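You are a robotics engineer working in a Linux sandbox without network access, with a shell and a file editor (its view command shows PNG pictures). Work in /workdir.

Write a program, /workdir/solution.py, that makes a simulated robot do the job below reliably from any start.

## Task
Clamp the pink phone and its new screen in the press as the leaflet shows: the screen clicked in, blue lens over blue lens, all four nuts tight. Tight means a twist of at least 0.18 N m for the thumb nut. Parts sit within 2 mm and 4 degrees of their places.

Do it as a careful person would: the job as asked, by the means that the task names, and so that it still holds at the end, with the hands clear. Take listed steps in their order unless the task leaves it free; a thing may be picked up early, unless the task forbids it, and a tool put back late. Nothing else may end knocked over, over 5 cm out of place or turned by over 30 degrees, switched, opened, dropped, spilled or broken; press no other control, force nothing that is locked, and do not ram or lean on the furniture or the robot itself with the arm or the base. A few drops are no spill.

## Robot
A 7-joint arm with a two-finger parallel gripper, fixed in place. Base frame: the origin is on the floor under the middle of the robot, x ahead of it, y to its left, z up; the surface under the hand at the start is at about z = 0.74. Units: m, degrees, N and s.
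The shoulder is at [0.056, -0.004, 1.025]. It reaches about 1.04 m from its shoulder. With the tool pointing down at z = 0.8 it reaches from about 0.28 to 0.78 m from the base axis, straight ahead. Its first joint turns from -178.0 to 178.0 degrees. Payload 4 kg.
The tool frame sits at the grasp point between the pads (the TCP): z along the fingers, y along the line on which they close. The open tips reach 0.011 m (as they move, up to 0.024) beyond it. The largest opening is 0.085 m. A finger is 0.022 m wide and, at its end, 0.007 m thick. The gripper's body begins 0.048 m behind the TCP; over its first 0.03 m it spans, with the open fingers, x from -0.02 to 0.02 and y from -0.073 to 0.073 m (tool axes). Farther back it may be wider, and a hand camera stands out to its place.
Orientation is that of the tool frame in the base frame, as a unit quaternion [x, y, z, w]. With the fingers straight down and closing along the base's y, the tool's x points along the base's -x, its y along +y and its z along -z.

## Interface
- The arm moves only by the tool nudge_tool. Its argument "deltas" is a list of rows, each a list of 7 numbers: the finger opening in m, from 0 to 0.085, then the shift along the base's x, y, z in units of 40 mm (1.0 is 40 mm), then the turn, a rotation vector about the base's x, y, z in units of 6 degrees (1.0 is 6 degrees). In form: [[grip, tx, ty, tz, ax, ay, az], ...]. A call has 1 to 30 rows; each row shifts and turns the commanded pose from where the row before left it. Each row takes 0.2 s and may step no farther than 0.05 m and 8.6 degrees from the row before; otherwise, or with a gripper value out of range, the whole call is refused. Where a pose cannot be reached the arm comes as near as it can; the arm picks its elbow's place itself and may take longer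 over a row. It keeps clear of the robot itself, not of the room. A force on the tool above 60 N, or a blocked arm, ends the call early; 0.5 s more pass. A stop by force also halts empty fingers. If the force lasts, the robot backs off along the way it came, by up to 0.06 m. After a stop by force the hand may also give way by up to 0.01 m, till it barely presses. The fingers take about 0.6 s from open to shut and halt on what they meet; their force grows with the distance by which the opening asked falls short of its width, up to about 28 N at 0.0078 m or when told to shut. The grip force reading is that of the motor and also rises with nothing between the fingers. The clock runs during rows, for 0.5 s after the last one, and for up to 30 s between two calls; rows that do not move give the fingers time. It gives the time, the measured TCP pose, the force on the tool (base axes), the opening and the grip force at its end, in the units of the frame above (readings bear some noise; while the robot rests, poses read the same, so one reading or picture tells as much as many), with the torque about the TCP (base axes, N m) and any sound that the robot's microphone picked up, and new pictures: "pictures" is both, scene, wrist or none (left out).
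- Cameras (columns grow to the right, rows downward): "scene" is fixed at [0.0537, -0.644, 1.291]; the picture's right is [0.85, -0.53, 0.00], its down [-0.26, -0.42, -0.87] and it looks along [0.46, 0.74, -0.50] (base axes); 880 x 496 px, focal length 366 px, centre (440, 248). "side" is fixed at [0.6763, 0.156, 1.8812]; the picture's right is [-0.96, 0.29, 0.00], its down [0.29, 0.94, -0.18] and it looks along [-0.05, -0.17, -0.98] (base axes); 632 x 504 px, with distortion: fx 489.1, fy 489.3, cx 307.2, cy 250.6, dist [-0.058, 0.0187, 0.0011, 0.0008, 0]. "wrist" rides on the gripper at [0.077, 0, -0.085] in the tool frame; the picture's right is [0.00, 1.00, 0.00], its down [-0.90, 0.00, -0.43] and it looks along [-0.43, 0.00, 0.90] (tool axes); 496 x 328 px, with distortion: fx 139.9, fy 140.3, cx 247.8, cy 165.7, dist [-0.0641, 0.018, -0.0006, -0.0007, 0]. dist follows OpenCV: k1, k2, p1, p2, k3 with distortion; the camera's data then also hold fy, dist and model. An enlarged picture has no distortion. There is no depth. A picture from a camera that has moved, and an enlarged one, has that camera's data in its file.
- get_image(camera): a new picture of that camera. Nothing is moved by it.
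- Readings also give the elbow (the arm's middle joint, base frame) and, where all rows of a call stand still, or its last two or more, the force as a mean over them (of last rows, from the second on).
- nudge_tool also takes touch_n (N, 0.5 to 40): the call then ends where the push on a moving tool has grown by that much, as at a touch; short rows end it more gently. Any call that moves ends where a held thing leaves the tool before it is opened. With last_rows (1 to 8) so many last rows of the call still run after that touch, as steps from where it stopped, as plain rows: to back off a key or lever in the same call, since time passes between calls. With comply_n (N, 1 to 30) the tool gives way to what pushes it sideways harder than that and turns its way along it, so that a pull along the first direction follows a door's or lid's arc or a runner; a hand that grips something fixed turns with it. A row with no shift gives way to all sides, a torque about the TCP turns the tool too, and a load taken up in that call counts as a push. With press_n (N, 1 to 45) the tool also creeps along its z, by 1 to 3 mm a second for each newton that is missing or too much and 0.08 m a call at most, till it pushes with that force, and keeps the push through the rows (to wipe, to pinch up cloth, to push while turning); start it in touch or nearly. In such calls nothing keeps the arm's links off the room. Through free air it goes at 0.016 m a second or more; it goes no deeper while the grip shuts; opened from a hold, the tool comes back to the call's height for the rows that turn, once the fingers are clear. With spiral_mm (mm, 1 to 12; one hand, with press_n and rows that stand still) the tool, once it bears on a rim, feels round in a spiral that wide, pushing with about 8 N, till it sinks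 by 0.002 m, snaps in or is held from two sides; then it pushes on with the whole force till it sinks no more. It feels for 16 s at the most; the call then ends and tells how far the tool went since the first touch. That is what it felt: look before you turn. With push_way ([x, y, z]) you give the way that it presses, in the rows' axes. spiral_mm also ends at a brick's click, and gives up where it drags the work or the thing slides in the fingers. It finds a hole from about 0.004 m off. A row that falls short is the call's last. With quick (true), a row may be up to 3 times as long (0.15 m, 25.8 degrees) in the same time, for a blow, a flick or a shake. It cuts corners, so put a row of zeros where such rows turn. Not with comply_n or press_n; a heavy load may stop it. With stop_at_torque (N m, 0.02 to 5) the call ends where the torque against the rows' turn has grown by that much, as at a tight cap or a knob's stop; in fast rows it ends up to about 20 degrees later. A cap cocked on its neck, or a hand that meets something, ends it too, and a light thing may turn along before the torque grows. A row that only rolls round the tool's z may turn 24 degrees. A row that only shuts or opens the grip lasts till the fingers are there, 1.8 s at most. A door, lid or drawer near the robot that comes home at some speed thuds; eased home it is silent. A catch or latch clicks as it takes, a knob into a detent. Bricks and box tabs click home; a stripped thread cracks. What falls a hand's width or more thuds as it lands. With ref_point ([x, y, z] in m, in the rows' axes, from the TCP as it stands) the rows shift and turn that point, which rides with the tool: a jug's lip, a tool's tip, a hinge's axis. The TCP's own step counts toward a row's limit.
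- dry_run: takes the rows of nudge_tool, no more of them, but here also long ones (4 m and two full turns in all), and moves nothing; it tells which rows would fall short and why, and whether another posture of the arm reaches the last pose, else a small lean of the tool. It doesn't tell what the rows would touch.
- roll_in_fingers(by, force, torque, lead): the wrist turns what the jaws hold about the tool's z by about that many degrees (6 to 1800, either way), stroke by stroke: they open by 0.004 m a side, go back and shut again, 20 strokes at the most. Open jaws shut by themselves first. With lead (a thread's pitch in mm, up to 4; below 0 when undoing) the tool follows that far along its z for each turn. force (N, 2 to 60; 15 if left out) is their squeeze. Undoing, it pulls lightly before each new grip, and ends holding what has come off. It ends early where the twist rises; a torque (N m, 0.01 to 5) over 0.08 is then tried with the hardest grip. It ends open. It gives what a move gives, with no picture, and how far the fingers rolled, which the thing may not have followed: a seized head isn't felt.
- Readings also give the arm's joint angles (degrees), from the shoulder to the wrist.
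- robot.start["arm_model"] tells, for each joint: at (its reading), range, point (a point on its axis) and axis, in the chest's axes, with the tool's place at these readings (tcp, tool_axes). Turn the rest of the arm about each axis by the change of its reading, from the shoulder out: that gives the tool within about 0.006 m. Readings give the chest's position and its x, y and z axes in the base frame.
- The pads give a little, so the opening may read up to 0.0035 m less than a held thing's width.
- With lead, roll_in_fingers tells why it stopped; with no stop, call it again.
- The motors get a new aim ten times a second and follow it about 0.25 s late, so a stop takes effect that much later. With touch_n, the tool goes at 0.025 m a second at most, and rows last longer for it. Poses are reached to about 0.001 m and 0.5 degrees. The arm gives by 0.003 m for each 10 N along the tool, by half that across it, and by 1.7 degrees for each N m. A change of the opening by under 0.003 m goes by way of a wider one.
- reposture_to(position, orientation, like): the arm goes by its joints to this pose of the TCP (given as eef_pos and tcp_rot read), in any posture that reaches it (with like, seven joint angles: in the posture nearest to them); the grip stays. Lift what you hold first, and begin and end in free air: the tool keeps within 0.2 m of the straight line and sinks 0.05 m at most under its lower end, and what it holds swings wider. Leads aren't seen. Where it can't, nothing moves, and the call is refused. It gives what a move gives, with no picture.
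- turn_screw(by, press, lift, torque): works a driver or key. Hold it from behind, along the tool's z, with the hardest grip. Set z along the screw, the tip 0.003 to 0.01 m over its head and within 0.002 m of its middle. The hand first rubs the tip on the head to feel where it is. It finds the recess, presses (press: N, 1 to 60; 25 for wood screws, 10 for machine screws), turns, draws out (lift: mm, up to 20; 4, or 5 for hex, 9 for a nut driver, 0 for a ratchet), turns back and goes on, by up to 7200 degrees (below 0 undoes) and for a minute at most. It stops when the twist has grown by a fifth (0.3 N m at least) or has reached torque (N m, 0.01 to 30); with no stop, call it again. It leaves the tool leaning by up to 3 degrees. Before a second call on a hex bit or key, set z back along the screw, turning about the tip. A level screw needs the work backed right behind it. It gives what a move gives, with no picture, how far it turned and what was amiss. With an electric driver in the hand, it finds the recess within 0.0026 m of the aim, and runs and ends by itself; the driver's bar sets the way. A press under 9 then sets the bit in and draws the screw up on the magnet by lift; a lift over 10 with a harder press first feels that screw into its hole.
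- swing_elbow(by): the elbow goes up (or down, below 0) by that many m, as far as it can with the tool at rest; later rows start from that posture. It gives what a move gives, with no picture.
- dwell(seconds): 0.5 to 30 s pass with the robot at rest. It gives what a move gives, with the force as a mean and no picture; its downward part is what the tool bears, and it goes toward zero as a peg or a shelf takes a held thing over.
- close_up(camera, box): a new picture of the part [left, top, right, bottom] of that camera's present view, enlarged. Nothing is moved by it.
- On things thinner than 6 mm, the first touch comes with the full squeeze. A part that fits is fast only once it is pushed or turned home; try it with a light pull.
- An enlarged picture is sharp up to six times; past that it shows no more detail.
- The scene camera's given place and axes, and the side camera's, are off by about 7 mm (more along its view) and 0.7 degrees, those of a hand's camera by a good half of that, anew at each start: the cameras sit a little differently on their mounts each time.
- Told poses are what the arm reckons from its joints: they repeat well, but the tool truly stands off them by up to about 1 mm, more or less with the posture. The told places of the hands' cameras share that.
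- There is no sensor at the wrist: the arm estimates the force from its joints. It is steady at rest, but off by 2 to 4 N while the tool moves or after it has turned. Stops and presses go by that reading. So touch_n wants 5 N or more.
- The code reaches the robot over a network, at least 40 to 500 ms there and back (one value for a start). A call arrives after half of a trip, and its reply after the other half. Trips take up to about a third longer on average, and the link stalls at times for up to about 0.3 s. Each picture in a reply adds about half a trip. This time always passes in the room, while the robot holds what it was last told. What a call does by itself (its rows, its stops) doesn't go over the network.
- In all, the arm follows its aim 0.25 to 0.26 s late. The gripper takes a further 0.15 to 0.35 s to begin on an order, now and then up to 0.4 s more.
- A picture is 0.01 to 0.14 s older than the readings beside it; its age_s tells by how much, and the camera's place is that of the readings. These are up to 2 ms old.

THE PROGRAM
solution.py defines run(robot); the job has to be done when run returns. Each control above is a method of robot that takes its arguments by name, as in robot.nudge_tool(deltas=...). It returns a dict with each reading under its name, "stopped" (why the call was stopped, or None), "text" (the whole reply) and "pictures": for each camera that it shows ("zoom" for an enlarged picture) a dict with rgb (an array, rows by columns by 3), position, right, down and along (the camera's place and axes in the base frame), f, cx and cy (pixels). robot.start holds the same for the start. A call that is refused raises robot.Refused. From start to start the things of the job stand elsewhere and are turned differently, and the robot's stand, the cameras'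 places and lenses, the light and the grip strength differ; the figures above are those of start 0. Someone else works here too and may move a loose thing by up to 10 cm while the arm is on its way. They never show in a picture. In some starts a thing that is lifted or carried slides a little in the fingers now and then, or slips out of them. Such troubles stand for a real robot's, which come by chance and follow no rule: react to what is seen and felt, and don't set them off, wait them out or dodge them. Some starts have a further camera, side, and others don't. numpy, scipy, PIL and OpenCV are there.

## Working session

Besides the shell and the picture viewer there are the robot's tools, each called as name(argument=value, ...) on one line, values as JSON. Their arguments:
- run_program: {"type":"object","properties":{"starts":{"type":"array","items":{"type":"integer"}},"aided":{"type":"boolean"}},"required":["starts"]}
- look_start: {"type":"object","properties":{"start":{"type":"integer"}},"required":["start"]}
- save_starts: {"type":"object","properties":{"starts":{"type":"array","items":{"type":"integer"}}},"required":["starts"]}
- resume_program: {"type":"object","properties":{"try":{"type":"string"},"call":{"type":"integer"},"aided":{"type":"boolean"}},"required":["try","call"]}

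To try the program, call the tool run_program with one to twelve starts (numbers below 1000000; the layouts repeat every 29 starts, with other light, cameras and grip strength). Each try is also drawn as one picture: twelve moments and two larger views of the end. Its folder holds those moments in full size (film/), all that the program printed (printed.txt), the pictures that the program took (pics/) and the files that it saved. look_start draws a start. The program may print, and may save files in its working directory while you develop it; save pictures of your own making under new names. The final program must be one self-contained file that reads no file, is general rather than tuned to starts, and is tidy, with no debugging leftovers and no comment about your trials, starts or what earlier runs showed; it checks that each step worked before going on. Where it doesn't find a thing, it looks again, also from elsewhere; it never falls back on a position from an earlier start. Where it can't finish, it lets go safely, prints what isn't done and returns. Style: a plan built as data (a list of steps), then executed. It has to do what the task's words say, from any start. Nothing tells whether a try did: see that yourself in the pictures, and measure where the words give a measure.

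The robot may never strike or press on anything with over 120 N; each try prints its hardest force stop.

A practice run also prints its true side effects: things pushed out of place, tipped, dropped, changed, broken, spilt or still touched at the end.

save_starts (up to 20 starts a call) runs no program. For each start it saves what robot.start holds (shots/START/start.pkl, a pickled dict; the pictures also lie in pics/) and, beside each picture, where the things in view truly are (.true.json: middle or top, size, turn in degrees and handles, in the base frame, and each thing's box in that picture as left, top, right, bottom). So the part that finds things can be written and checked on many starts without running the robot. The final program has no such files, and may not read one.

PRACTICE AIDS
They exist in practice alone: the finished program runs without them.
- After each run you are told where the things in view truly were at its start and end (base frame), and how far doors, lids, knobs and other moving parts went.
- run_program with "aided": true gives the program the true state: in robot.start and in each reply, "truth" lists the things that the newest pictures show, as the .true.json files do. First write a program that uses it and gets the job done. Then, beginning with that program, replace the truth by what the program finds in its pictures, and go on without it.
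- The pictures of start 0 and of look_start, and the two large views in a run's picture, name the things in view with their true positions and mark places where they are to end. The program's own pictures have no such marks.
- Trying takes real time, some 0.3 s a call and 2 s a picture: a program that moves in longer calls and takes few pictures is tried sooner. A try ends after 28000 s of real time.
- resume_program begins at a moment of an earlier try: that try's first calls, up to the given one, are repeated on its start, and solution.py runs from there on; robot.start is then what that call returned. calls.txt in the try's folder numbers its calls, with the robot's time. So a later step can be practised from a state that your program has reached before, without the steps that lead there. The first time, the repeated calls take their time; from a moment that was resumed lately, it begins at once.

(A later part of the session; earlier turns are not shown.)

```bash
cd /workdir/dev; wc -l src/*.py main.py harness.py; cat src/00_head.py src/10_geom.py src/20_arm.py
```

```text
    15 src/00_head.py
    70 src/10_geom.py
   170 src/20_arm.py
    80 src/30_cam.py
   193 src/40_kinds.py
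   302 src/50_fit.py
   218 src/60_bench.py
    45 src/65_grip.py
   308 src/70_work.py
   261 src/75_build.py
    48 src/80_plan.py
  1710 main.py
   160 harness.py
  3580 total
"""Clamp a phone and its new screen in the screen press, in the order of the leaflet.

The hand camera surveys the table and is calibrated on the press. Each part is then measured by its
edges before it is gripped, again in the fingers together with the press, and once more after it has
been let go. Lengths are in m, angles in degrees; poses are 4 x 4 matrices.
"""
from dataclasses import dataclass, replace
from itertools import cycle, product

import cv2
import numpy as np
from scipy.ndimage import gaussian_filter1d, maximum_filter1d
from scipy.optimize import least_squares
from scipy.spatial.transform import Rotation


# ---------------------------------------------------------------- poses

UP = np.array([0.0, 0.0, 1.0])


class Trouble(Exception):
    """A step did not work out."""


def turn(vector):
    return Rotation.from_rotvec(vector, degrees=True).as_matrix()


def turn_of(matrix):
    return Rotation.from_matrix(matrix[:3, :3]).as_rotvec(degrees=True)


def pose(position=(0, 0, 0), rotation=np.eye(3)):
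    result = np.eye(4)
    result[:3, :3], result[:3, 3] = rotation, position
    return result


def level(x=0.0, y=0.0, z=0.0, yaw=0.0):
    return pose((x, y, z), turn(UP * yaw))


def shifted(frame, by):
    return pose(frame[:3, 3] + by, frame[:3, :3])


def inverse(frame):
    return pose(-frame[:3, :3].T @ frame[:3, 3], frame[:3, :3].T)


def carry(frame, points):
    return np.asarray(points) @ frame[:3, :3].T + frame[:3, 3]


def yaw_of(frame):
    return np.degrees(np.arctan2(frame[1, 0], frame[0, 0]))


def tilt_of(frame):
    return np.degrees(np.arccos(min(1.0, abs(frame[2, 2]))))


def wrap(angle, period=360.0):
    return (angle + period / 2) % period - period / 2


def gap(frame, other):
    """Shift and rotation vector, in base axes, that take one pose to the other."""
    return other[:3, 3] - frame[:3, 3], turn_of(other[:3, :3] @ frame[:3, :3].T)


def apart(frame, other):
    """The distance between two poses, seen from above."""
    return np.linalg.norm(frame[:2, 3] - other[:2, 3])


def between(frame, other, share):
    shift, rotation = gap(frame, other)
    return pose(frame[:3, 3] + share * shift, turn(share * rotation) @ frame[:3, :3])


def ramp(value, low, high):
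    return np.clip((value - low) / (high - low), 0.0, 1.0)


# ---------------------------------------------------------------- the arm

FINGERS_DOWN = pose(rotation=np.diag([1.0, -1.0, -1.0]))    # with the camera on the +x side
WIDEST = 0.085
ROLL_LIMIT = 150.0      # keeps the last joint off its end


def tip_reach(opening):
    """How far the finger tips stand beyond the TCP; they swing on links as they close."""
    link = 0.05715
    return 0.0241 - link + np.sqrt(link ** 2 - (opening / 2 - 0.0055) ** 2)


def hand_boxes(opening):
    """The hand as boxes (lowest corner, highest corner) in the tool frame, the fingers' first."""
    tip, inner = tip_reach(opening), opening / 2
    boxes = []
    for half, near, far, back, front in ((0.011, inner, inner + 0.008, tip - 0.02, tip),
                                         (0.012, inner, inner + 0.015, tip - 0.045, tip - 0.02),
                                         (0.020, inner / 2, inner + 0.032, -0.08, tip - 0.042)):
        boxes += [((-half, near, back), (half, far, front)), ((-half, -far, back), (half, -near, front))]
    boxes += [((-0.020, -0.066, -0.10), (0.020, 0.066, -0.048)),     # palm and knuckles
              ((-0.045, -0.047, -0.31), (0.045, 0.047, -0.065)),     # wrist
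              ((0.030, -0.047, -0.18), (0.100, 0.047, -0.065))]      # camera
    return np.array(boxes)


class Arm:
    """Moves the tool by rows and keeps track of the commanded pose."""

    def __init__(self, robot):
        self.robot = robot
        self.reading = robot.start
        self.aim = self.pose
        self.grip = WIDEST
        self.heard = ""
        model = robot.start["arm_model"]
        joints = np.array(model["point"]) @ np.array(robot.start["chest axes"]) + robot.start["chest position"]
        self.shoulder = np.array([*joints[0][:2], joints[1][2]])
        self.hand_length = np.linalg.norm(np.subtract(model["tcp"], model["point"][5]))
        self.upper_arm, self.forearm = np.linalg.norm(np.diff(joints[1:6:2], axis=0), axis=1)

    @property
    def pose(self):
        return pose(self.reading["eef_pos"], Rotation.from_quat(self.reading["tcp_rot"]).as_matrix())

    @property
    def opening(self):
        return self.reading["grip_width"]

    def wrist(self, tool):
        return tool[:3, 3] - self.hand_length * tool[:3, 2]

    def bearing(self, point):
        return np.degrees(np.arctan2(point[1] - self.shoulder[1], point[0] - self.shoulder[0]))

    def split(self, tool):
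        """The tool's lean from straight down (a rotation vector) and its heading from the arm's bearing."""
        axis = np.cross(-UP, tool[:3, 2])
        sine = np.linalg.norm(axis)
        lean = axis / max(sine, 1e-9) * np.degrees(np.arctan2(sine, -tool[2, 2]))
        return lean, wrap(yaw_of(turn(-lean) @ tool[:3, :3]) - self.bearing(self.wrist(tool)))

    def can_reach(self, tool):
        """Whether the arm gets there with its wrist neither straight, nor folded or rolled to its end."""
        span = self.wrist(tool) - self.shoulder
        far, out = np.linalg.norm(span), np.linalg.norm(span[:2])
        if far > self.upper_arm + self.forearm - 0.018 or out < 0.25:
            return False
        ahead, aside, up = tool[:3, 2] @ turn(UP * self.bearing(self.wrist(tool)))
        sag = np.arccos((far ** 2 + self.forearm ** 2 - self.upper_arm ** 2) / (2 * far * self.forearm))
        bend = np.degrees(np.arctan2(span[2], out) - sag - np.arctan2(up, ahead))
        return 5 < bend < 112 and abs(self.split(tool)[1]) + np.degrees(np.arcsin(abs(aside))) < ROLL_LIMIT

    def command(self, name, **arguments):
        """Any call after which the commanded pose is to be taken as the measured one."""
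        self.reading = getattr(self.robot, name)(**arguments)
        self.aim = self.pose
        self.heard += str(self.reading.get("heard", ""))
        return self.reading

    def reposture(self, tool):
        """Go to this pose by the joints, with the elbow up and the wrist bent down."""
        self.command("reposture_to", position=tool[:3, 3].tolist(),
                     orientation=Rotation.from_matrix(tool[:3, :3]).as_quat().tolist(),
                     like=[self.bearing(tool[:3, 3]), 35, 0, 60, 0, 80, 90])

    def follow(self, poses, **options):
        """Go through the poses, one row each. Returns why the arm stopped short, or None."""
        for first in range(0, len(poses), 30):
            path = [self.aim, *poses[first:first + 30]]
            rows = [[self.grip, *(shift / 0.04).tolist(), *(rotation / 6).tolist()]
                    for shift, rotation in map(gap, path, path[1:])]
            self.reading = self.robot.nudge_tool(deltas=rows, **options)
            self.aim, stopped = path[-1], self.reading["stopped"]
            self.heard += str(self.reading.get("heard", ""))
            if stopped and "on the row's line" in stopped:
                self.aim = min((between(start, end, share) for start, end in zip(path, path[1:])
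                                for share in np.linspace(0, 1, 11)),
                               key=lambda frame: np.linalg.norm(gap(frame, self.pose)[0]))
                return stopped
            if stopped or any(key.startswith("out of reach") for key in self.reading):
                self.aim = self.pose
                return stopped or "out of reach"
        return None

    def line(self, target, step=0.02, **options):
        shift, rotation = gap(self.aim, target)
        count = max(1, int(np.ceil(max(np.linalg.norm(shift) / step, np.linalg.norm(rotation) / 5))))
        return self.follow([between(self.aim, target, (row + 1) / count) for row in range(count)], **options)

    def rest(self, rows=2, **options):
        return self.follow([self.aim] * rows, **options)

    def lift(self, by, step=0.01):
        return self.line(shifted(self.aim, UP * by), step)

    def lower(self, height, step=0.001, touch_n=6):
        """Go straight down to that height or till the tool bears, going on after a graze; True if it bears."""
        for _ in range(8):
            before = self.pose[2, 3]
            if not self.line(shifted(self.aim, UP * (height - self.aim[2, 3])), step, touch_n=touch_n):
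                return False
            if before - self.pose[2, 3] < 0.0006:
                break
        return True

    def trim(self):
        """In free air, take up half of the difference between the measured and the commanded pose."""
        self.aim = between(self.aim, self.pose, 0.5)

    def settle(self, target, radius, within=0.0004):
        """Come so near the target that no point within the radius is off by more; the joints stick a little."""
        stopped = self.line(target, 0.005, touch_n=10)
        for attempt in range(12):
            shift, rotation = gap(self.pose, target)
            off = max(np.linalg.norm(shift[:2]) + radius * abs(np.radians(rotation[2])), abs(shift[2]) * 0.7)
            if stopped or off < within * (1 + attempt / 10):
                break
            self.trim()
            stopped = self.line(target)
        return stopped

        self.grip = float(np.clip(opening, 0.0, WIDEST))
        self.rest(3)

    def sweep_path(self, stations, step=0.04):
        """Poses through the stations with the wrist on straight lines, the hand rolling the way its joint allows."""
        poses, roll = [], self.reading["joint angles"][6]
        for start, target in zip(stations, stations[1:]):
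            (lean0, heading0), (lean1, heading1) = self.split(start), self.split(target)
            heading0 = roll + wrap(heading0 - roll)
            roll = heading0 + wrap(heading1 - heading0) if np.allclose(start[:3, :3], target[:3, :3]) else heading1
            wrist0, wrist1 = self.wrist(start), self.wrist(target)
            yaw0, yaw1 = heading0 + self.bearing(wrist0), roll + self.bearing(wrist1)
            tipping = np.linalg.norm(lean1 - lean0)
            size = max(np.linalg.norm(wrist1 - wrist0) + self.hand_length * np.radians(tipping),
                       (abs(yaw1 - yaw0) + tipping) * 0.005)
            count = max(1, int(np.ceil(size / step)))
            for part in (np.arange(count) + 0.5) / count:
                rotation = turn(lean0 + part * (lean1 - lean0)) @ turn(UP * (yaw0 + part * (yaw1 - yaw0)))
                rotation = rotation @ FINGERS_DOWN[:3, :3]
                poses.append(pose(wrist0 + part * (wrist1 - wrist0) + self.hand_length * rotation[:, 2], rotation))
            poses.append(target)
        return poses

    def sweep(self, target):
        return self.follow(self.sweep_path([self.aim, target]))
```

```bash
cd /workdir/dev; cat src/30_cam.py src/40_kinds.py
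```

```text
# ---------------------------------------------------------------- the hand camera

def camera_pose(picture):
    axes = np.array([picture["right"], picture["down"], picture["along"]]).T
    return pose(picture["position"], Rotation.from_matrix(axes).as_matrix())


class Camera:
    """The hand camera; `error` is how it truly sits against its told place."""

    def __init__(self, robot, arm):
        self.robot, self.arm = robot, arm
        self.lens = robot.start["pictures"]["wrist"]
        self.mount = inverse(arm.pose) @ camera_pose(self.lens)
        self.error = np.eye(4)

    def shoot(self, box):
        height, width = self.lens["rgb"].shape[:2]
        box = np.clip(np.round(box), 0, (width, height, width, height))
        picture = self.robot.close_up(camera="wrist", box=[int(edge) for edge in box])["pictures"]["zoom"]
        return View(picture, self, self.arm.opening)

    def look_at(self, points, margin=0.01):
        """An enlarged picture that holds the points."""
        local = carry(inverse(self.arm.pose @ self.mount @ self.error), points)
        depth = np.maximum(local[:, 2:], 0.03)
        pixels = local[:, :2] / depth * self.lens["f"] + (self.lens["cx"], self.lens["cy"])
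        border = margin / depth * self.lens["f"]
        size = np.array(self.lens["rgb"].shape[1::-1])
        low, high = np.clip((pixels - border).min(0), 0, size), np.clip((pixels + border).max(0), 0, size)
        half = size / 2 * max(((high - low) / size).max(), 1 / 6)
        middle = np.clip((low + high) / 2, half, size - half)
        return self.shoot((*(middle - half), *(middle + half)))

    def look_wide(self):
        """Most of the view beyond the finger tips."""
        height, width = self.lens["rgb"].shape[:2]
        return self.shoot((0.17 * width, 0, 0.83 * width, 0.62 * height))

    def tool_for(self, position, rotation):
        """The pose of the tool, so turned, that puts the camera at this position."""
        return pose(position - rotation @ self.mount[:3, 3], rotation)


class View:
    """One picture with the place it was taken from."""

    def __init__(self, picture, camera, opening):
        self.rgb = np.ascontiguousarray(picture["rgb"][..., :3], np.float32)
        self.told, self.camera, self.opening = camera_pose(picture), camera, opening
        self.tool = self.told @ inverse(camera.mount)
        self.focal, self.centre = picture["f"], np.array([picture["cx"], picture["cy"]]) - 0.5

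    @property
    def eye(self):
        return (self.told @ self.camera.error)[:3, 3]

    def project(self, points):
        local = carry(inverse(self.told @ self.camera.error), points)
        return local[..., :2] / np.maximum(local[..., 2:], 1e-3) * self.focal + self.centre

    def sample(self, pixels):
        """Colours at a two-dimensional array of pixels; NaN outside the picture."""
        pixels = np.clip(pixels, -10, 5000).astype(np.float32)
        return cv2.remap(self.rgb, pixels, None, cv2.INTER_LINEAR, borderValue=(np.nan,) * 3)

    def hidden_by(self, frame, boxes, points):
        """Which points lie behind or in any of the boxes, which are given in that frame."""
        eye, points = carry(inverse(frame), self.eye), carry(inverse(frame), points)
        hidden = np.zeros(points.shape[:-1], bool)
        for low, high in boxes:
            first, second = (low - eye) / (points - eye + 1e-12), (high - eye) / (points - eye + 1e-12)
            enter, leave = np.minimum(first, second).max(-1), np.maximum(first, second).min(-1)
            hidden |= (enter < leave) & (enter < 1) & (leave > 0)
        return hidden

    def behind_hand(self, points):
        return self.hidden_by(self.tool, hand_boxes(self.opening)[:7], points)


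# ---------------------------------------------------------------- what the things look like

def hues(rgb):
    """How much redder and how much bluer than green, as logarithms, and the brightness."""
    logs = np.log(rgb + 6.0)
    return logs[..., 0] - logs[..., 1], logs[..., 2] - logs[..., 1], rgb.mean(-1)


def purple(red, blue, _):
    return ramp(red, -0.05, 0.12) * ramp(blue, 0.18, 0.35)


def pink(red, blue, _):
    return ramp(red, 0.08, 0.25) * ramp(blue, -0.2, -0.05) * ramp(red - blue, -0.1, 0.05)


def orange(red, blue, _):
    return ramp(red, 0.1, 0.25) * ramp(-blue, 0.2, 0.45)


def brass(red, blue, light):
    glare = 0.8 * ramp(light, 225, 245)
    return np.maximum(ramp(-blue, 0.1, 0.35) * ramp(red, -0.2, -0.05) * ramp(-red, -0.5, -0.38), glare)


def azure(red, blue, light):
    return ramp(blue - red, 0.64, 0.84) * ramp(light, 25, 45)


def grey(red, blue, light):
    return ramp(-np.hypot(red, blue), -0.4, -0.22) * ramp(light, 35, 60)


def white(red, blue, light):
    return grey(red, blue, light) * ramp(light, 50, 110)


def black(red, blue, light):
    return ramp(-light, -85, -45) * ramp(red - blue, -0.7, -0.4)


def charcoal(red, blue, light):
    return ramp(-light, -110, -75) * ramp(-np.hypot(red, blue), -0.38, -0.25)


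def rectangle(length, width, corner=0.0, at=(0.0, 0.0)):
    """Anticlockwise, with the corners cut off."""
    x, y = length / 2, width / 2
    half = [(x, corner - y), (x, y - corner), (x - corner, y), (corner - x, y)]
    return np.array(half + [(-u, -v) for u, v in half]) + at


def circle(radius, at=(0.0, 0.0), sides=16):
    angles = (np.arange(sides) + 0.5) * 2 * np.pi / sides
    return radius * np.c_[np.cos(angles), np.sin(angles)] + at


def edge_points(polygon, spacing):
    """Points on a polygon's sides, but for a rectangle's cut corners, with the direction of each side."""
    points, ways = [], []
    for start, end in zip(polygon, np.roll(polygon, -1, 0)):
        length = np.linalg.norm(end - start)
        if length < 1e-6 or (len(polygon) == 8 and np.abs(end - start).min() > 1e-6):
            continue
        count = max(1, round(length / spacing))
        points += [start + (end - start) * (index + 0.5) / count for index in range(count)]
        ways += [(end - start) / length] * count
    return np.pad(points, ((0, 0), (0, 1))), np.pad(ways, ((0, 0), (0, 1)))


def points_inside(polygon, spacing):
    low, high = polygon.min(0), polygon.max(0)
    grid = np.mgrid[low[0] + spacing / 2:high[0]:spacing, low[1] + spacing / 2:high[1]:spacing].reshape(2, -1).T
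    contour = (polygon * 1000).astype(np.float32)
    keep = [cv2.pointPolygonTest(contour, tuple(point * 1000), False) > 0 for point in grid]
    return np.pad(grid[keep], ((0, 0), (0, 1)))


@dataclass(eq=False)
class Kind:
    """A flat-topped thing. Its frame lies in its top face, with x along its length."""
    name: str
    outline: np.ndarray
    thickness: float
    colour: object                  # of the top face along its edges
    period: float = 180.0           # the turn after which its outline repeats
    cutouts: tuple = ()             # holes and dark fields in the top face
    marks: tuple = ()               # (polygon, depth) of what shows in a recess
    patch: tuple = None             # (polygon, colour) by which it is told, if not the whole face
    lens: bool = False              # whether it has a blue lens at its +x end
    grips: tuple = ()               # (heading of the hand on it, width between the fingers)
    hang: float = 0.0               # how far it is to hang below the finger tips
    slope: float = 0.0              # of a face that leans back
    blocks: tuple = ()              # (lowest, highest) corners of the areas that make it up, if not one
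    rests: float = 0.0              # how high above the table it is laid out
    dip: float = 0.0                # how much lower its top is between its ends
    upright: object = None          # the kind that this one is, fallen over
    rolls: tuple = (0.0,)           # turns about its x that then bring it a face nearer to upright
    lean: float = 0.0               # of the hand that takes it, to leave room for such a turn

    def __post_init__(self):
        self.upright = self.upright or self
        self.radius = np.linalg.norm(self.outline, axis=1).max()
        self.patch = self.patch or (self.outline, self.colour)
        self.boxes = np.array([((*low, -self.thickness), (*high, 0.0))
                               for low, high in self.blocks or [(self.outline.min(0), self.outline.max(0))]])
        self.rim = edge_points(self.outline, self.radius / 28)
        points, ways, lids, roles = zip(*self.edges(self.radius / 28))
        counts, tilt = [len(piece) for piece in points], turn((self.slope, 0, 0)).T
        self.points, self.ways = np.vstack(points) @ tilt, np.vstack(ways) @ tilt
        self.lids, self.role = np.repeat(lids, counts, 0) @ tilt, np.repeat(roles, counts)
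        self.walls = np.cross(self.ways, self.lids)
        self.patch_points = self.on_top(points_inside(self.patch[0], self.radius / 10)) @ tilt
        self.face = points_inside(self.outline, min(0.01, self.radius / 12)) @ tilt
        self.solid = np.vstack([self.points, self.face])

    def on_top(self, points):
        return points - UP * self.dip * (np.abs(points[:, :1]) < 0.8 * self.radius)

    def edges(self, spacing):
        """For each edge: its points, their directions, the normal of the face that it bounds, and its role."""
        rim, ways = self.rim
        edges = [(self.on_top(rim), ways, UP, "top")]
        if self.thickness:
            edges.append((rim[::2] - UP * self.thickness, ways[::2], UP, "foot"))
        edges += [(*edge_points(cutout[::-1], spacing * 1.5), UP, "cutout") for cutout in self.cutouts]
        for polygon, depth in self.marks:
            points, ways = edge_points(polygon, spacing)
            edges.append((points - UP * depth, ways, UP, "mark"))
        return edges


class Wheel(Kind):
    """A nut that stands on the rim of its head, with its collar towards +y."""

    def edges(self, spacing):
        rim, ways = edge_points(NUT.outline, spacing)
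        ends = [pose((0, side * NUT_HEAD / 2, -self.thickness / 2), turn((-90 * side, 0, 0))) for side in (-1, 1)]
        return [(carry(end, rim), ways @ end[:3, :3].T, end[:3, 2], "round") for end in ends]


def across(width):
    return (0.0, width), (180.0, width)


SLAB = rectangle(0.136, 0.059, 0.009)
SPACER = 0.011
PIN_X, PIN_Y, PIN_HEIGHT = 0.0786, 0.022, 0.014
STUD_X, STUD_Y, STUD_HEIGHT = 0.036, 0.047, 0.052
THREAD_PITCH = 0.001
NUT_HEAD, NUT_COLLAR, NUT_WIDTH = 0.009, 0.005, 0.0251

PRESS = Kind("press", rectangle(0.226, 0.124, 0.007), 0.014, grey)
LEAFLET = Kind("leaflet", rectangle(0.42, 0.322, 0.005, at=(0.0, 0.161)), 0.0, white, 360.0, slope=55.0)
STOP = Kind("end stop",
            np.array([(-0.0381, -0.01), (0.0381, -0.01), (0.0381, 0.024), (0.0315, 0.024), (0.0301, 0.022),
                      (0.0301, 0.01), (-0.0301, 0.01), (-0.0301, 0.022), (-0.0315, 0.024), (-0.0381, 0.024)]),
            0.024, purple, 360.0, cutouts=(circle(0.0033, (-PIN_Y, 0)), circle(0.0033, (PIN_Y, 0))),
            grips=(*across(0.020), (90.0, 0.0762), (-90.0, 0.0762)), hang=0.006,
            blocks=(((-0.0381, -0.01), (0.0381, 0.01)), ((-0.0381, 0.01), (-0.0301, 0.024)),
                    ((0.0301, 0.01), (0.0381, 0.024))))
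BED = Kind("silicone bed", SLAB, 0.006, azure, grips=across(0.059), hang=0.001, rests=SPACER)
PHONE = Kind("phone", SLAB, 0.008, pink, lens=True, patch=(rectangle(0.044, 0.046, at=(0.033, 0)), charcoal),
             marks=((rectangle(0.1324, 0.0557, 0.009), 0.001), (rectangle(0.062, 0.046, at=(-0.022, 0)), 0.001)),
             grips=BED.grips, hang=0.0015, rests=SPACER)
DISPLAY = rectangle(0.1084, 0.0510)
SCREEN = Kind("screen", rectangle(0.1334, 0.0563, 0.008), 0.0025, white, cutouts=(DISPLAY,), lens=True,
              patch=(DISPLAY, black), grips=across(0.056), hang=-0.0017, rests=SPACER)
PAD = Kind("pressing pad", SLAB, 0.007, orange, grips=BED.grips, hang=0.0015, rests=SPACER)
PLATE = Kind("pressure plate", SLAB, 0.008, grey, grips=BED.grips, hang=0.0015, rests=SPACER)
BAR = Kind("cross bar", rectangle(0.1136, 0.0177, 0.003), 0.010, black,
           cutouts=(circle(0.0035, (-STUD_Y, 0)), circle(0.0035, (STUD_Y, 0))),
           grips=across(0.018), hang=0.002, rests=SPACER)
NUT = Kind("thumb nut", circle(0.013, sides=12), NUT_HEAD + NUT_COLLAR, brass, 30.0, cutouts=(circle(0.0033),),
           grips=tuple((way, NUT_WIDTH) for way in range(0, 360, 30)), hang=0.003)

STOP_ON_EARS = Kind("end stop", rectangle(0.0762, 0.024), 0.034, purple, grips=(*STOP.grips[2:], *across(0.024)),
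                    hang=0.02, upright=STOP, rolls=(75.0, -75.0), lean=-30.0)
STOP_ON_BACK = replace(STOP_ON_EARS, dip=0.014, hang=0.009)
BAR_ON_EDGE = Kind("cross bar", rectangle(0.1136, 0.010), 0.0177, black, grips=across(0.010), hang=0.009,
                   upright=BAR, rolls=(55.0, -55.0))
NUT_ON_HEAD = replace(NUT, thickness=NUT_HEAD, cutouts=(), marks=((circle(0.0033)[::-1], -NUT_COLLAR),),
                      grips=NUT.grips[3::6] + NUT.grips[::6], rolls=(80.0, -80.0), lean=-30.0)
NUT_ON_RIM = Wheel("thumb nut", rectangle(NUT_WIDTH, NUT.thickness, at=(0, NUT_COLLAR / 2)), NUT_WIDTH, brass, 360.0,
                   patch=(rectangle(0.011, 0.003, at=(0, 0.008)), brass), dip=NUT_WIDTH / 2,
                   grips=((-90.0, NUT_WIDTH), (90.0, NUT_WIDTH)), hang=0.007, upright=NUT, rolls=(-75.0,), lean=-24.0)
FALLEN = (STOP_ON_EARS, STOP_ON_BACK, BAR_ON_EDGE, NUT_ON_HEAD, NUT_ON_RIM)


def attitudes(kind):
    """The ways in which a part of this kind may lie."""
    return [kind.upright, *(other for other in FALLEN if other.upright is kind.upright)]
```

```bash
cd /workdir/dev; cat src/50_fit.py
```

```text
# ---------------------------------------------------------------- finding and measuring things

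AREA = (0.1, 1.05, -0.7, 0.85)      # x and y limits of what is searched


@dataclass(eq=False)
class Sighting:
    kind: Kind
    pose: np.ndarray
    fit: float = 0.0        # the share of its edges that the picture has, along or across it, whichever is less
    looks: float = 0.0      # how well its colours agree
    outline: float = 0.0    # the share of all its edges that the picture has

    @property
    def quality(self):
        """The plain shapes of parts on their sides are matched more easily, and count for less."""
        return self.fit * self.looks * (0.85 if self.kind in FALLEN and not self.kind.marks else 1.0)

    @property
    def lowest(self):
        return carry(self.pose, self.kind.points)[:, 2].min()

    def stray(self, target):
        """How far, seen from above, any point of it lies from where it would be at the target."""
        angle = wrap(yaw_of(self.pose) - yaw_of(target), 360.0 if self.kind.lens else self.kind.period)
        sweep = 0.0 if self.kind is NUT else self.kind.radius * abs(np.radians(angle))
        return apart(self.pose, target) + sweep


def nudged(frame, change):
    """The frame after a shift and a turn along its own axes."""
    return frame @ pose(change[:3], turn(change[3:]))


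class Edges:
    """Where a picture has edges across the edges that a thing would show at a given pose."""
    STEP = 0.5

    def __init__(self, view, kind, frame, spans, screen=None):
        eye = carry(inverse(frame), view.eye)
        facing, upper = (((eye - kind.points) * normals).sum(1) > 0 for normals in (kind.walls, kind.lids))
        world = carry(frame, kind.points)
        pixels = view.project(world)
        along = view.project(carry(frame, kind.points + 1e-4 * kind.ways)) - pixels
        along /= np.linalg.norm(along, axis=1, keepdims=True) + 1e-12
        outward = np.c_[-along[:, 1], along[:, 0]] * np.where(upper, 1, -1)[:, None]
        drop = np.where(kind.role == "foot", 1.0, -1.0)[:, None] * UP * kind.thickness
        wall = np.abs(((view.project(carry(frame, kind.points + drop)) - pixels) * outward).sum(1))
        keep = np.where(kind.role == "foot", facing, (kind.role != "top") | ~facing | (wall > 3))
        keep &= (kind.role != "round") | (facing != upper)
        keep &= ~view.behind_hand(world) & (pixels > 3).all(1) & (pixels < np.array(view.rgb.shape[1::-1]) - 4).all(1)
        if screen:
            keep &= ~screen(view, world)
        self.view, self.points, self.ways = view, kind.points[keep], kind.ways[keep]
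        self.telling = np.where(kind.role == "top", ~facing | (kind.thickness == 0), kind.role != "foot")[keep]
        self.weight = np.where(self.telling, 1.0, np.where((kind.role == "foot") & (wall < 6), 2.0, 0.3)[keep])
        self.tinted = self.telling & (kind.role[keep] != "mark")
        self.pixels, self.outward, along = pixels[keep], outward[keep], along[keep]
        sizes = np.array([1e-4] * 3 + [0.05] * 3)
        self.slopes = np.stack([((view.project(carry(nudged(frame, change), self.points)) - self.pixels)
                                 * self.outward).sum(1) for change in np.diag(sizes)], 1) / sizes
        if keep.any():
            self.reach = min(np.abs(self.slopes * spans).sum(1).max() + 4, 90)
            self.scan(kind, along)

    def scan(self, kind, along):
        self.offsets = np.arange(-np.ceil(self.reach) - 3, np.ceil(self.reach) + 3.1, self.STEP)
        line = self.pixels[:, None] + self.offsets[:, None] * self.outward[:, None]
        colours = np.mean([self.view.sample(line + side * along[:, None]) for side in (-1.2, 0, 1.2)], 0)
        change = gaussian_filter1d(colours, 1.3, axis=1, order=1) / self.STEP
        light = gaussian_filter1d(colours.mean(2), 4, axis=1)
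        self.contrast = np.nan_to_num(np.linalg.norm(change, axis=2))
        relative = np.nan_to_num(self.contrast / (light + 40))
        peaks = (self.contrast == maximum_filter1d(self.contrast, 5, axis=1)) & (relative > 0.012)
        self.strength = peaks * relative / (relative + 0.04)
        tint = np.nan_to_num(kind.colour(*hues(colours)))
        inner, outer = np.roll(tint, 3, 1), np.roll(tint, -3, 1)
        middle = len(self.offsets) // 2
        self.within, self.without = tint[:, middle - 6:middle + 1].max(1), tint[:, middle + 3:middle + 10].min(1)
        self.merit = self.strength * (0.4 + 0.3 * inner + 0.3 * np.clip(inner - outer, 0, 1))

    def votes(self, changes, slack):
        """For each change of the pose, the merit of the edges that come within the slack (pixels)."""
        near = self.merit.copy()
        for shift in 2 ** np.arange(int(np.log2(slack / self.STEP)) + 1):
            padded = np.pad(near, ((0, 0), (shift, shift)))
            near = np.maximum(near, np.maximum(padded[:, 2 * shift:], padded[:, :-2 * shift])
                              - 0.6 * shift * self.STEP / slack)
        index = np.rint((changes @ self.slopes.T - self.offsets[0]) / self.STEP).astype(int)
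        return near[np.arange(len(near)), np.clip(index, 0, near.shape[1] - 1)].sum(1)

    def nearest(self, slack):
        """Offset (pixels) and strength of the best edge near each point."""
        close = np.clip(1 - (self.offsets / slack) ** 2, 0, 1)
        rows, best = np.arange(len(self.merit)), np.clip((self.merit * close).argmax(1), 1, len(close) - 2)
        before, peak, after = (self.contrast[rows, best + side] for side in (-1, 0, 1))
        fine = np.clip(0.5 * (before - after) / np.minimum(before - 2 * peak + after, -1e-6), -1, 1)
        return self.offsets[best] + fine * self.STEP, self.strength[rows, best] * (close[best] > 0)


def edges_in(views, kind, frame, spans=np.zeros(6), screen=None):
    found = [Edges(view, kind, frame, spans, screen) for view in views]
    return [edges for edges in found if len(edges.points)]


def best_change(found, spans):
    """The change of pose within the spans that gathers most edges, by narrowing down random trials."""
    random = np.random.default_rng(0)
    pixels = max(edges.reach for edges in found)
    kept, count = np.zeros((1, 6)), 2000 if spans[3:5].max() < 2 else 6000
    for width in (1.0, 0.3, 0.15, 0.08, 0.04, 0.02):
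        trials = kept[random.integers(len(kept), size=count)] + random.uniform(-1, 1, (count, 6)) * spans * width
        trials = np.vstack([kept, np.clip(trials, -spans, spans)])
        votes = sum(edges.votes(trials, max(1.5, pixels * min(width, 0.5) / 3)) for edges in found)
        kept = trials[np.argsort(-votes)[:max(20, int(300 * width))]]
    return kept[0]


def measure(views, kind, guess, spans, leeway, screen=None):
    """Fit a thing to its edges.

    The spans tell how far to search, and the leeway how far the result may stray from the guess on
    the evidence of a few edges; both are shifts along and turns about the thing's own axes.
    `screen(view, points)` tells which points other things hide.
    """
    frame, spans, leeway = guess, np.array(spans, float), np.array(leeway, float)
    for share in (1.0, 0.25):
        found = edges_in(views, kind, frame, spans * share, screen)
        if not found:
            return Sighting(kind, guess)
        frame = nudged(frame, best_change(found, spans * share))
    for slack in (3.5, 2.5, 2.0):
        found = edges_in(views, kind, frame, screen=screen)
        if not found:
            return Sighting(kind, guess)
        offsets, strength = (np.concatenate(values) for values in zip(*(edges.nearest(slack) for edges in found)))
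        slopes = np.vstack([edges.slopes for edges in found])
        weight = strength * np.concatenate([edges.weight for edges in found])
        strayed = inverse(guess) @ frame
        strayed, change = np.r_[strayed[:3, 3], turn_of(strayed)], np.zeros(6)
        for scale in (slack / 2, slack / 4, slack / 6):
            robust = weight / (1 + ((slopes @ change - offsets) / scale) ** 2)
            change = np.linalg.solve(slopes.T * robust @ slopes + np.diag(leeway ** -2),
                                     slopes.T * robust @ offsets - strayed / leeway ** 2)
        frame = nudged(frame, change)
    met = ramp(strength, 0.15, 0.45) * ramp(-np.abs(slopes @ change - offsets), -1.6, -0.8)
    telling = np.concatenate([edges.telling for edges in found])
    ways = np.abs(np.vstack([edges.ways for edges in found]))
    sides = [ways[:, 0] * telling, np.hypot(ways[:, 1], ways[:, 2]) * telling]
    fit = min((met * side).sum() / max(side.sum(), 10) for side in sides)
    frame = lens_ahead(views, kind, frame, screen)
    outline = (met * telling).sum() / max(telling.sum(), 10)
    return Sighting(kind, frame, fit, looks_of(views, kind, frame, found, screen), outline)


def colours_at(views, points, screen):
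    """The colours of the points in each view, NaN where they are not seen."""
    colours = np.array([view.sample(view.project(points)[None])[0] for view in views])
    for row, view in zip(colours, views):
        row[view.behind_hand(points) | (screen(view, points) if screen else False)] = np.nan
    return colours


def mean_seen(values):
    values = values[np.isfinite(values)]
    return float(values.mean()) if values.size else 0.0


def lens_ahead(views, kind, frame, screen):
    """The frame, turned end for end if the lens and the speaker show at the other end, which should be blank."""
    if not kind.lens:
        return frame
    row = np.mgrid[0.0605:1:1, -0.02:0.02:27j, 0:1].reshape(3, -1).T
    ends = [frame, frame @ level(yaw=180)]
    logs = [np.log(colours_at(views, carry(end, row), screen) + 20) for end in ends]
    busy = [mean_seen(np.abs(values[:, 3:] - values[:, :-3])) for values in logs]
    return ends[int(busy[0] > 0 and busy[1] > busy[0] + 0.04)]


def looks_of(views, kind, frame, found, screen):
    """How well the colours on a thing's face and on both sides of its edges agree with its kind."""
    colours = colours_at(views, carry(frame, kind.patch_points), screen)
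    looks = ramp(mean_seen(kind.patch[1](*hues(colours))), 0.3, 0.8)
    looks *= ramp(mean_seen(np.concatenate([edges.within[edges.tinted] for edges in found])), 0.15, 0.6)
    if kind.colour not in (grey, white):
        looks *= ramp(-mean_seen(np.concatenate([edges.without[edges.tinted] for edges in found])), -0.9, -0.5)
    return float(looks)


def plainness(views, kind, frame, screen):
    """From 0 for a face with a pattern on it to 1 for a blank one."""
    points = kind.patch_points[kind.patch_points[:, :2].max(1) < 0.02]
    here, beside = (np.log(colours_at(views, carry(frame, points + (step, step, 0)), screen).mean(2) + 10)
                    for step in (0.0, 0.005))
    return ramp(-mean_seen(ramp(np.abs(here - beside), 0.15, 0.3)), -0.15, -0.05)


def top_view(view, height, area, cell):
    """The picture redrawn on a level plane: rows run along x and columns along y; NaN where unseen."""
    grid = np.mgrid[area[0]:area[1]:cell, area[2]:area[3]:cell].transpose(1, 2, 0)
    points = np.dstack([grid, np.full(grid.shape[:2], height)])
    colours = view.sample(view.project(points))
    seen = np.isfinite(colours[..., 0])
    colours[seen] = np.where(view.behind_hand(points[seen])[:, None], np.nan, colours[seen])
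    return colours, points


def likely_poses(view, kind, height, count, screen, area):
    """Poses at that height where the outline and the colour of a kind match the picture best, with their scores."""
    cell, span = max(0.0022, kind.radius / 20), 1.45 * (view.eye[2] - height)
    x, y = view.eye[:2]
    area = max(area[0], x - span), min(area[1], x + span), max(area[2], y - span), min(area[3], y + span)
    if min(area[1] - area[0], area[3] - area[2]) < 0.03:
        return []
    colours, points = top_view(view, height, area, cell)
    seen = np.isfinite(colours[..., 0])
    colours = np.nan_to_num(colours)
    tint = (kind.patch[1](*hues(colours)) * seen).astype(np.float32)
    if screen:
        tint[tint > 0] *= ~screen(view, points[tint > 0])
    size = int(kind.radius / cell) + 2
    if tint.sum() < 10:
        return []
    if kind.lens:
        tint -= 0.1 * seen
    smooth = cv2.GaussianBlur(colours, (0, 0), 0.6)
    down, right = np.gradient(smooth, axis=(0, 1))
    energy = (down ** 2 + right ** 2).sum(2) + (0.05 * (smooth.mean(2) + 40)) ** 2
    grain = np.dstack([(down ** 2 - right ** 2).sum(2), 2 * (down * right).sum(2)]) / energy[..., None]
    grain *= cv2.erode(seen.astype(np.uint8), np.ones((5, 5)))[..., None]
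    left, top, width, rows = cv2.boundingRect((tint > 0.3).astype(np.uint8))
    window = np.s_[max(top - size, 0):top + rows + size, max(left - size, 0):left + width + size]
    layers = np.dstack([cv2.GaussianBlur(grain, (0, 0), 0.8), tint])[window].astype(np.float32)
    layers, points = np.pad(layers, ((size, size), (size, size), (0, 0))), points[window]
    yaws = np.arange(0, 360 if kind.lens else kind.period, max(4.0, np.degrees(2.2 * cell / kind.radius)))
    scores = np.array([cv2.matchTemplate(layers, template(kind, yaw, cell, size), cv2.TM_CCORR) for yaw in yaws])
    best, matches = scores.max(0), []
    while len(matches) < count and best.max() > 0.4:
        row, column = np.unravel_index(best.argmax(), best.shape)
        matches.append((best.max(), level(*points[row, column], yaws[scores[:, row, column].argmax()])))
        cv2.circle(best, (int(column), int(row)), int(0.02 / cell), 0.0, -1)
    return matches


def template(kind, yaw, cell, size):
    rotation = turn(UP * yaw)[:2, :2]
    result = np.zeros((2 * size + 1, 2 * size + 1, 3), np.float32)
    points, ways = (values[:, :2] @ rotation.T for values in kind.rim)
    rows, columns = np.rint(points / cell + size).astype(int).T
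    np.add.at(result, (rows, columns, 0), (ways[:, 1] ** 2 - ways[:, 0] ** 2) / len(ways))
    np.add.at(result, (rows, columns, 1), -2 * ways[:, 0] * ways[:, 1] / len(ways))
    mask = np.zeros(result.shape[:2], np.uint8)
    corners = (kind.patch[0] @ rotation.T / cell + size)[:, ::-1]
    cv2.fillPoly(mask, [np.rint(corners * 16).astype(np.int32)], 1, shift=4)
    result[..., 2] = 0.5 * mask / mask.sum()
    return result


def find(views, kind, heights, count, doubt, lean, screen=None, area=AREA):
    """Sightings of a kind with its top within `doubt` of one of the heights and leaning by `lean` at most."""
    matches = [(*match, view.eye) for view in views
               for match in likely_poses(view, kind, np.mean(heights), count + 2, screen, area)]
    guesses = []
    for _, guess, eye in sorted(matches, key=lambda match: -match[0]):
        if all(Sighting(kind, guess).stray(other) > 0.012 for other, _ in guesses):
            guesses.append((guess, guess[:3, 3] - eye))
    spans = (0.007 + doubt, 0.007 + doubt, doubt, lean, lean, min(15.0, np.degrees(0.007 / kind.radius)))
    leeway = (0.02, 0.02, doubt / 2, 0.05 + lean, 0.05 + lean, 20.0)
    return [measure(views, kind, shifted(guess, ray * (height - guess[2, 3]) / ray[2]), spans, leeway, screen)
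            for guess, ray in guesses[:2 * count + 3] for height in heights]


def calibrate(camera, views, press):
    """Find how the camera sits on its mount, and the press, from pictures of the press."""
    def apply(values):
        camera.error = nudged(np.eye(4), values[:6])
        return press @ level(*values[6:])

    def misses(values):
        frame = apply(values)
        rows = [((edges.view.project(carry(frame, edges.points)) - edges.pixels) * edges.outward).sum(1) - offsets
                for edges, offsets, _ in matches]
        weights = [weight for _, _, weight in matches]
        return np.r_[np.concatenate(rows) * np.concatenate(weights), values / leeway]

    leeway = np.array([0.01] * 3 + [1.0] * 3 + [0.02, 0.02, 1e-5, 5.0])
    matches = []
    for view in views:
        seen = measure([view], PRESS, press, (0.015, 0.015, 0.012, 1.0, 1.0, 3.0), (0.02, 0.02, 0.02, 2.0, 2.0, 5.0))
        if seen.fit > 0.6:
            edges = Edges(view, PRESS, seen.pose, np.zeros(6))
            offsets, strength = edges.nearest(2.0)
            matches.append((edges, offsets, strength * edges.telling))
    if len(matches) < len(views) - 1:
        raise Trouble("the press is not clearly seen")
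    result = least_squares(misses, np.zeros(10), x_scale=[1e-3] * 3 + [0.1] * 3 + [1e-3] * 3 + [0.1],
                           loss="soft_l1", f_scale=0.5)
    if np.median(np.abs(result.fun)) > 0.8:
        raise Trouble("the pictures of the press do not agree")
    return apply(result.x)
```

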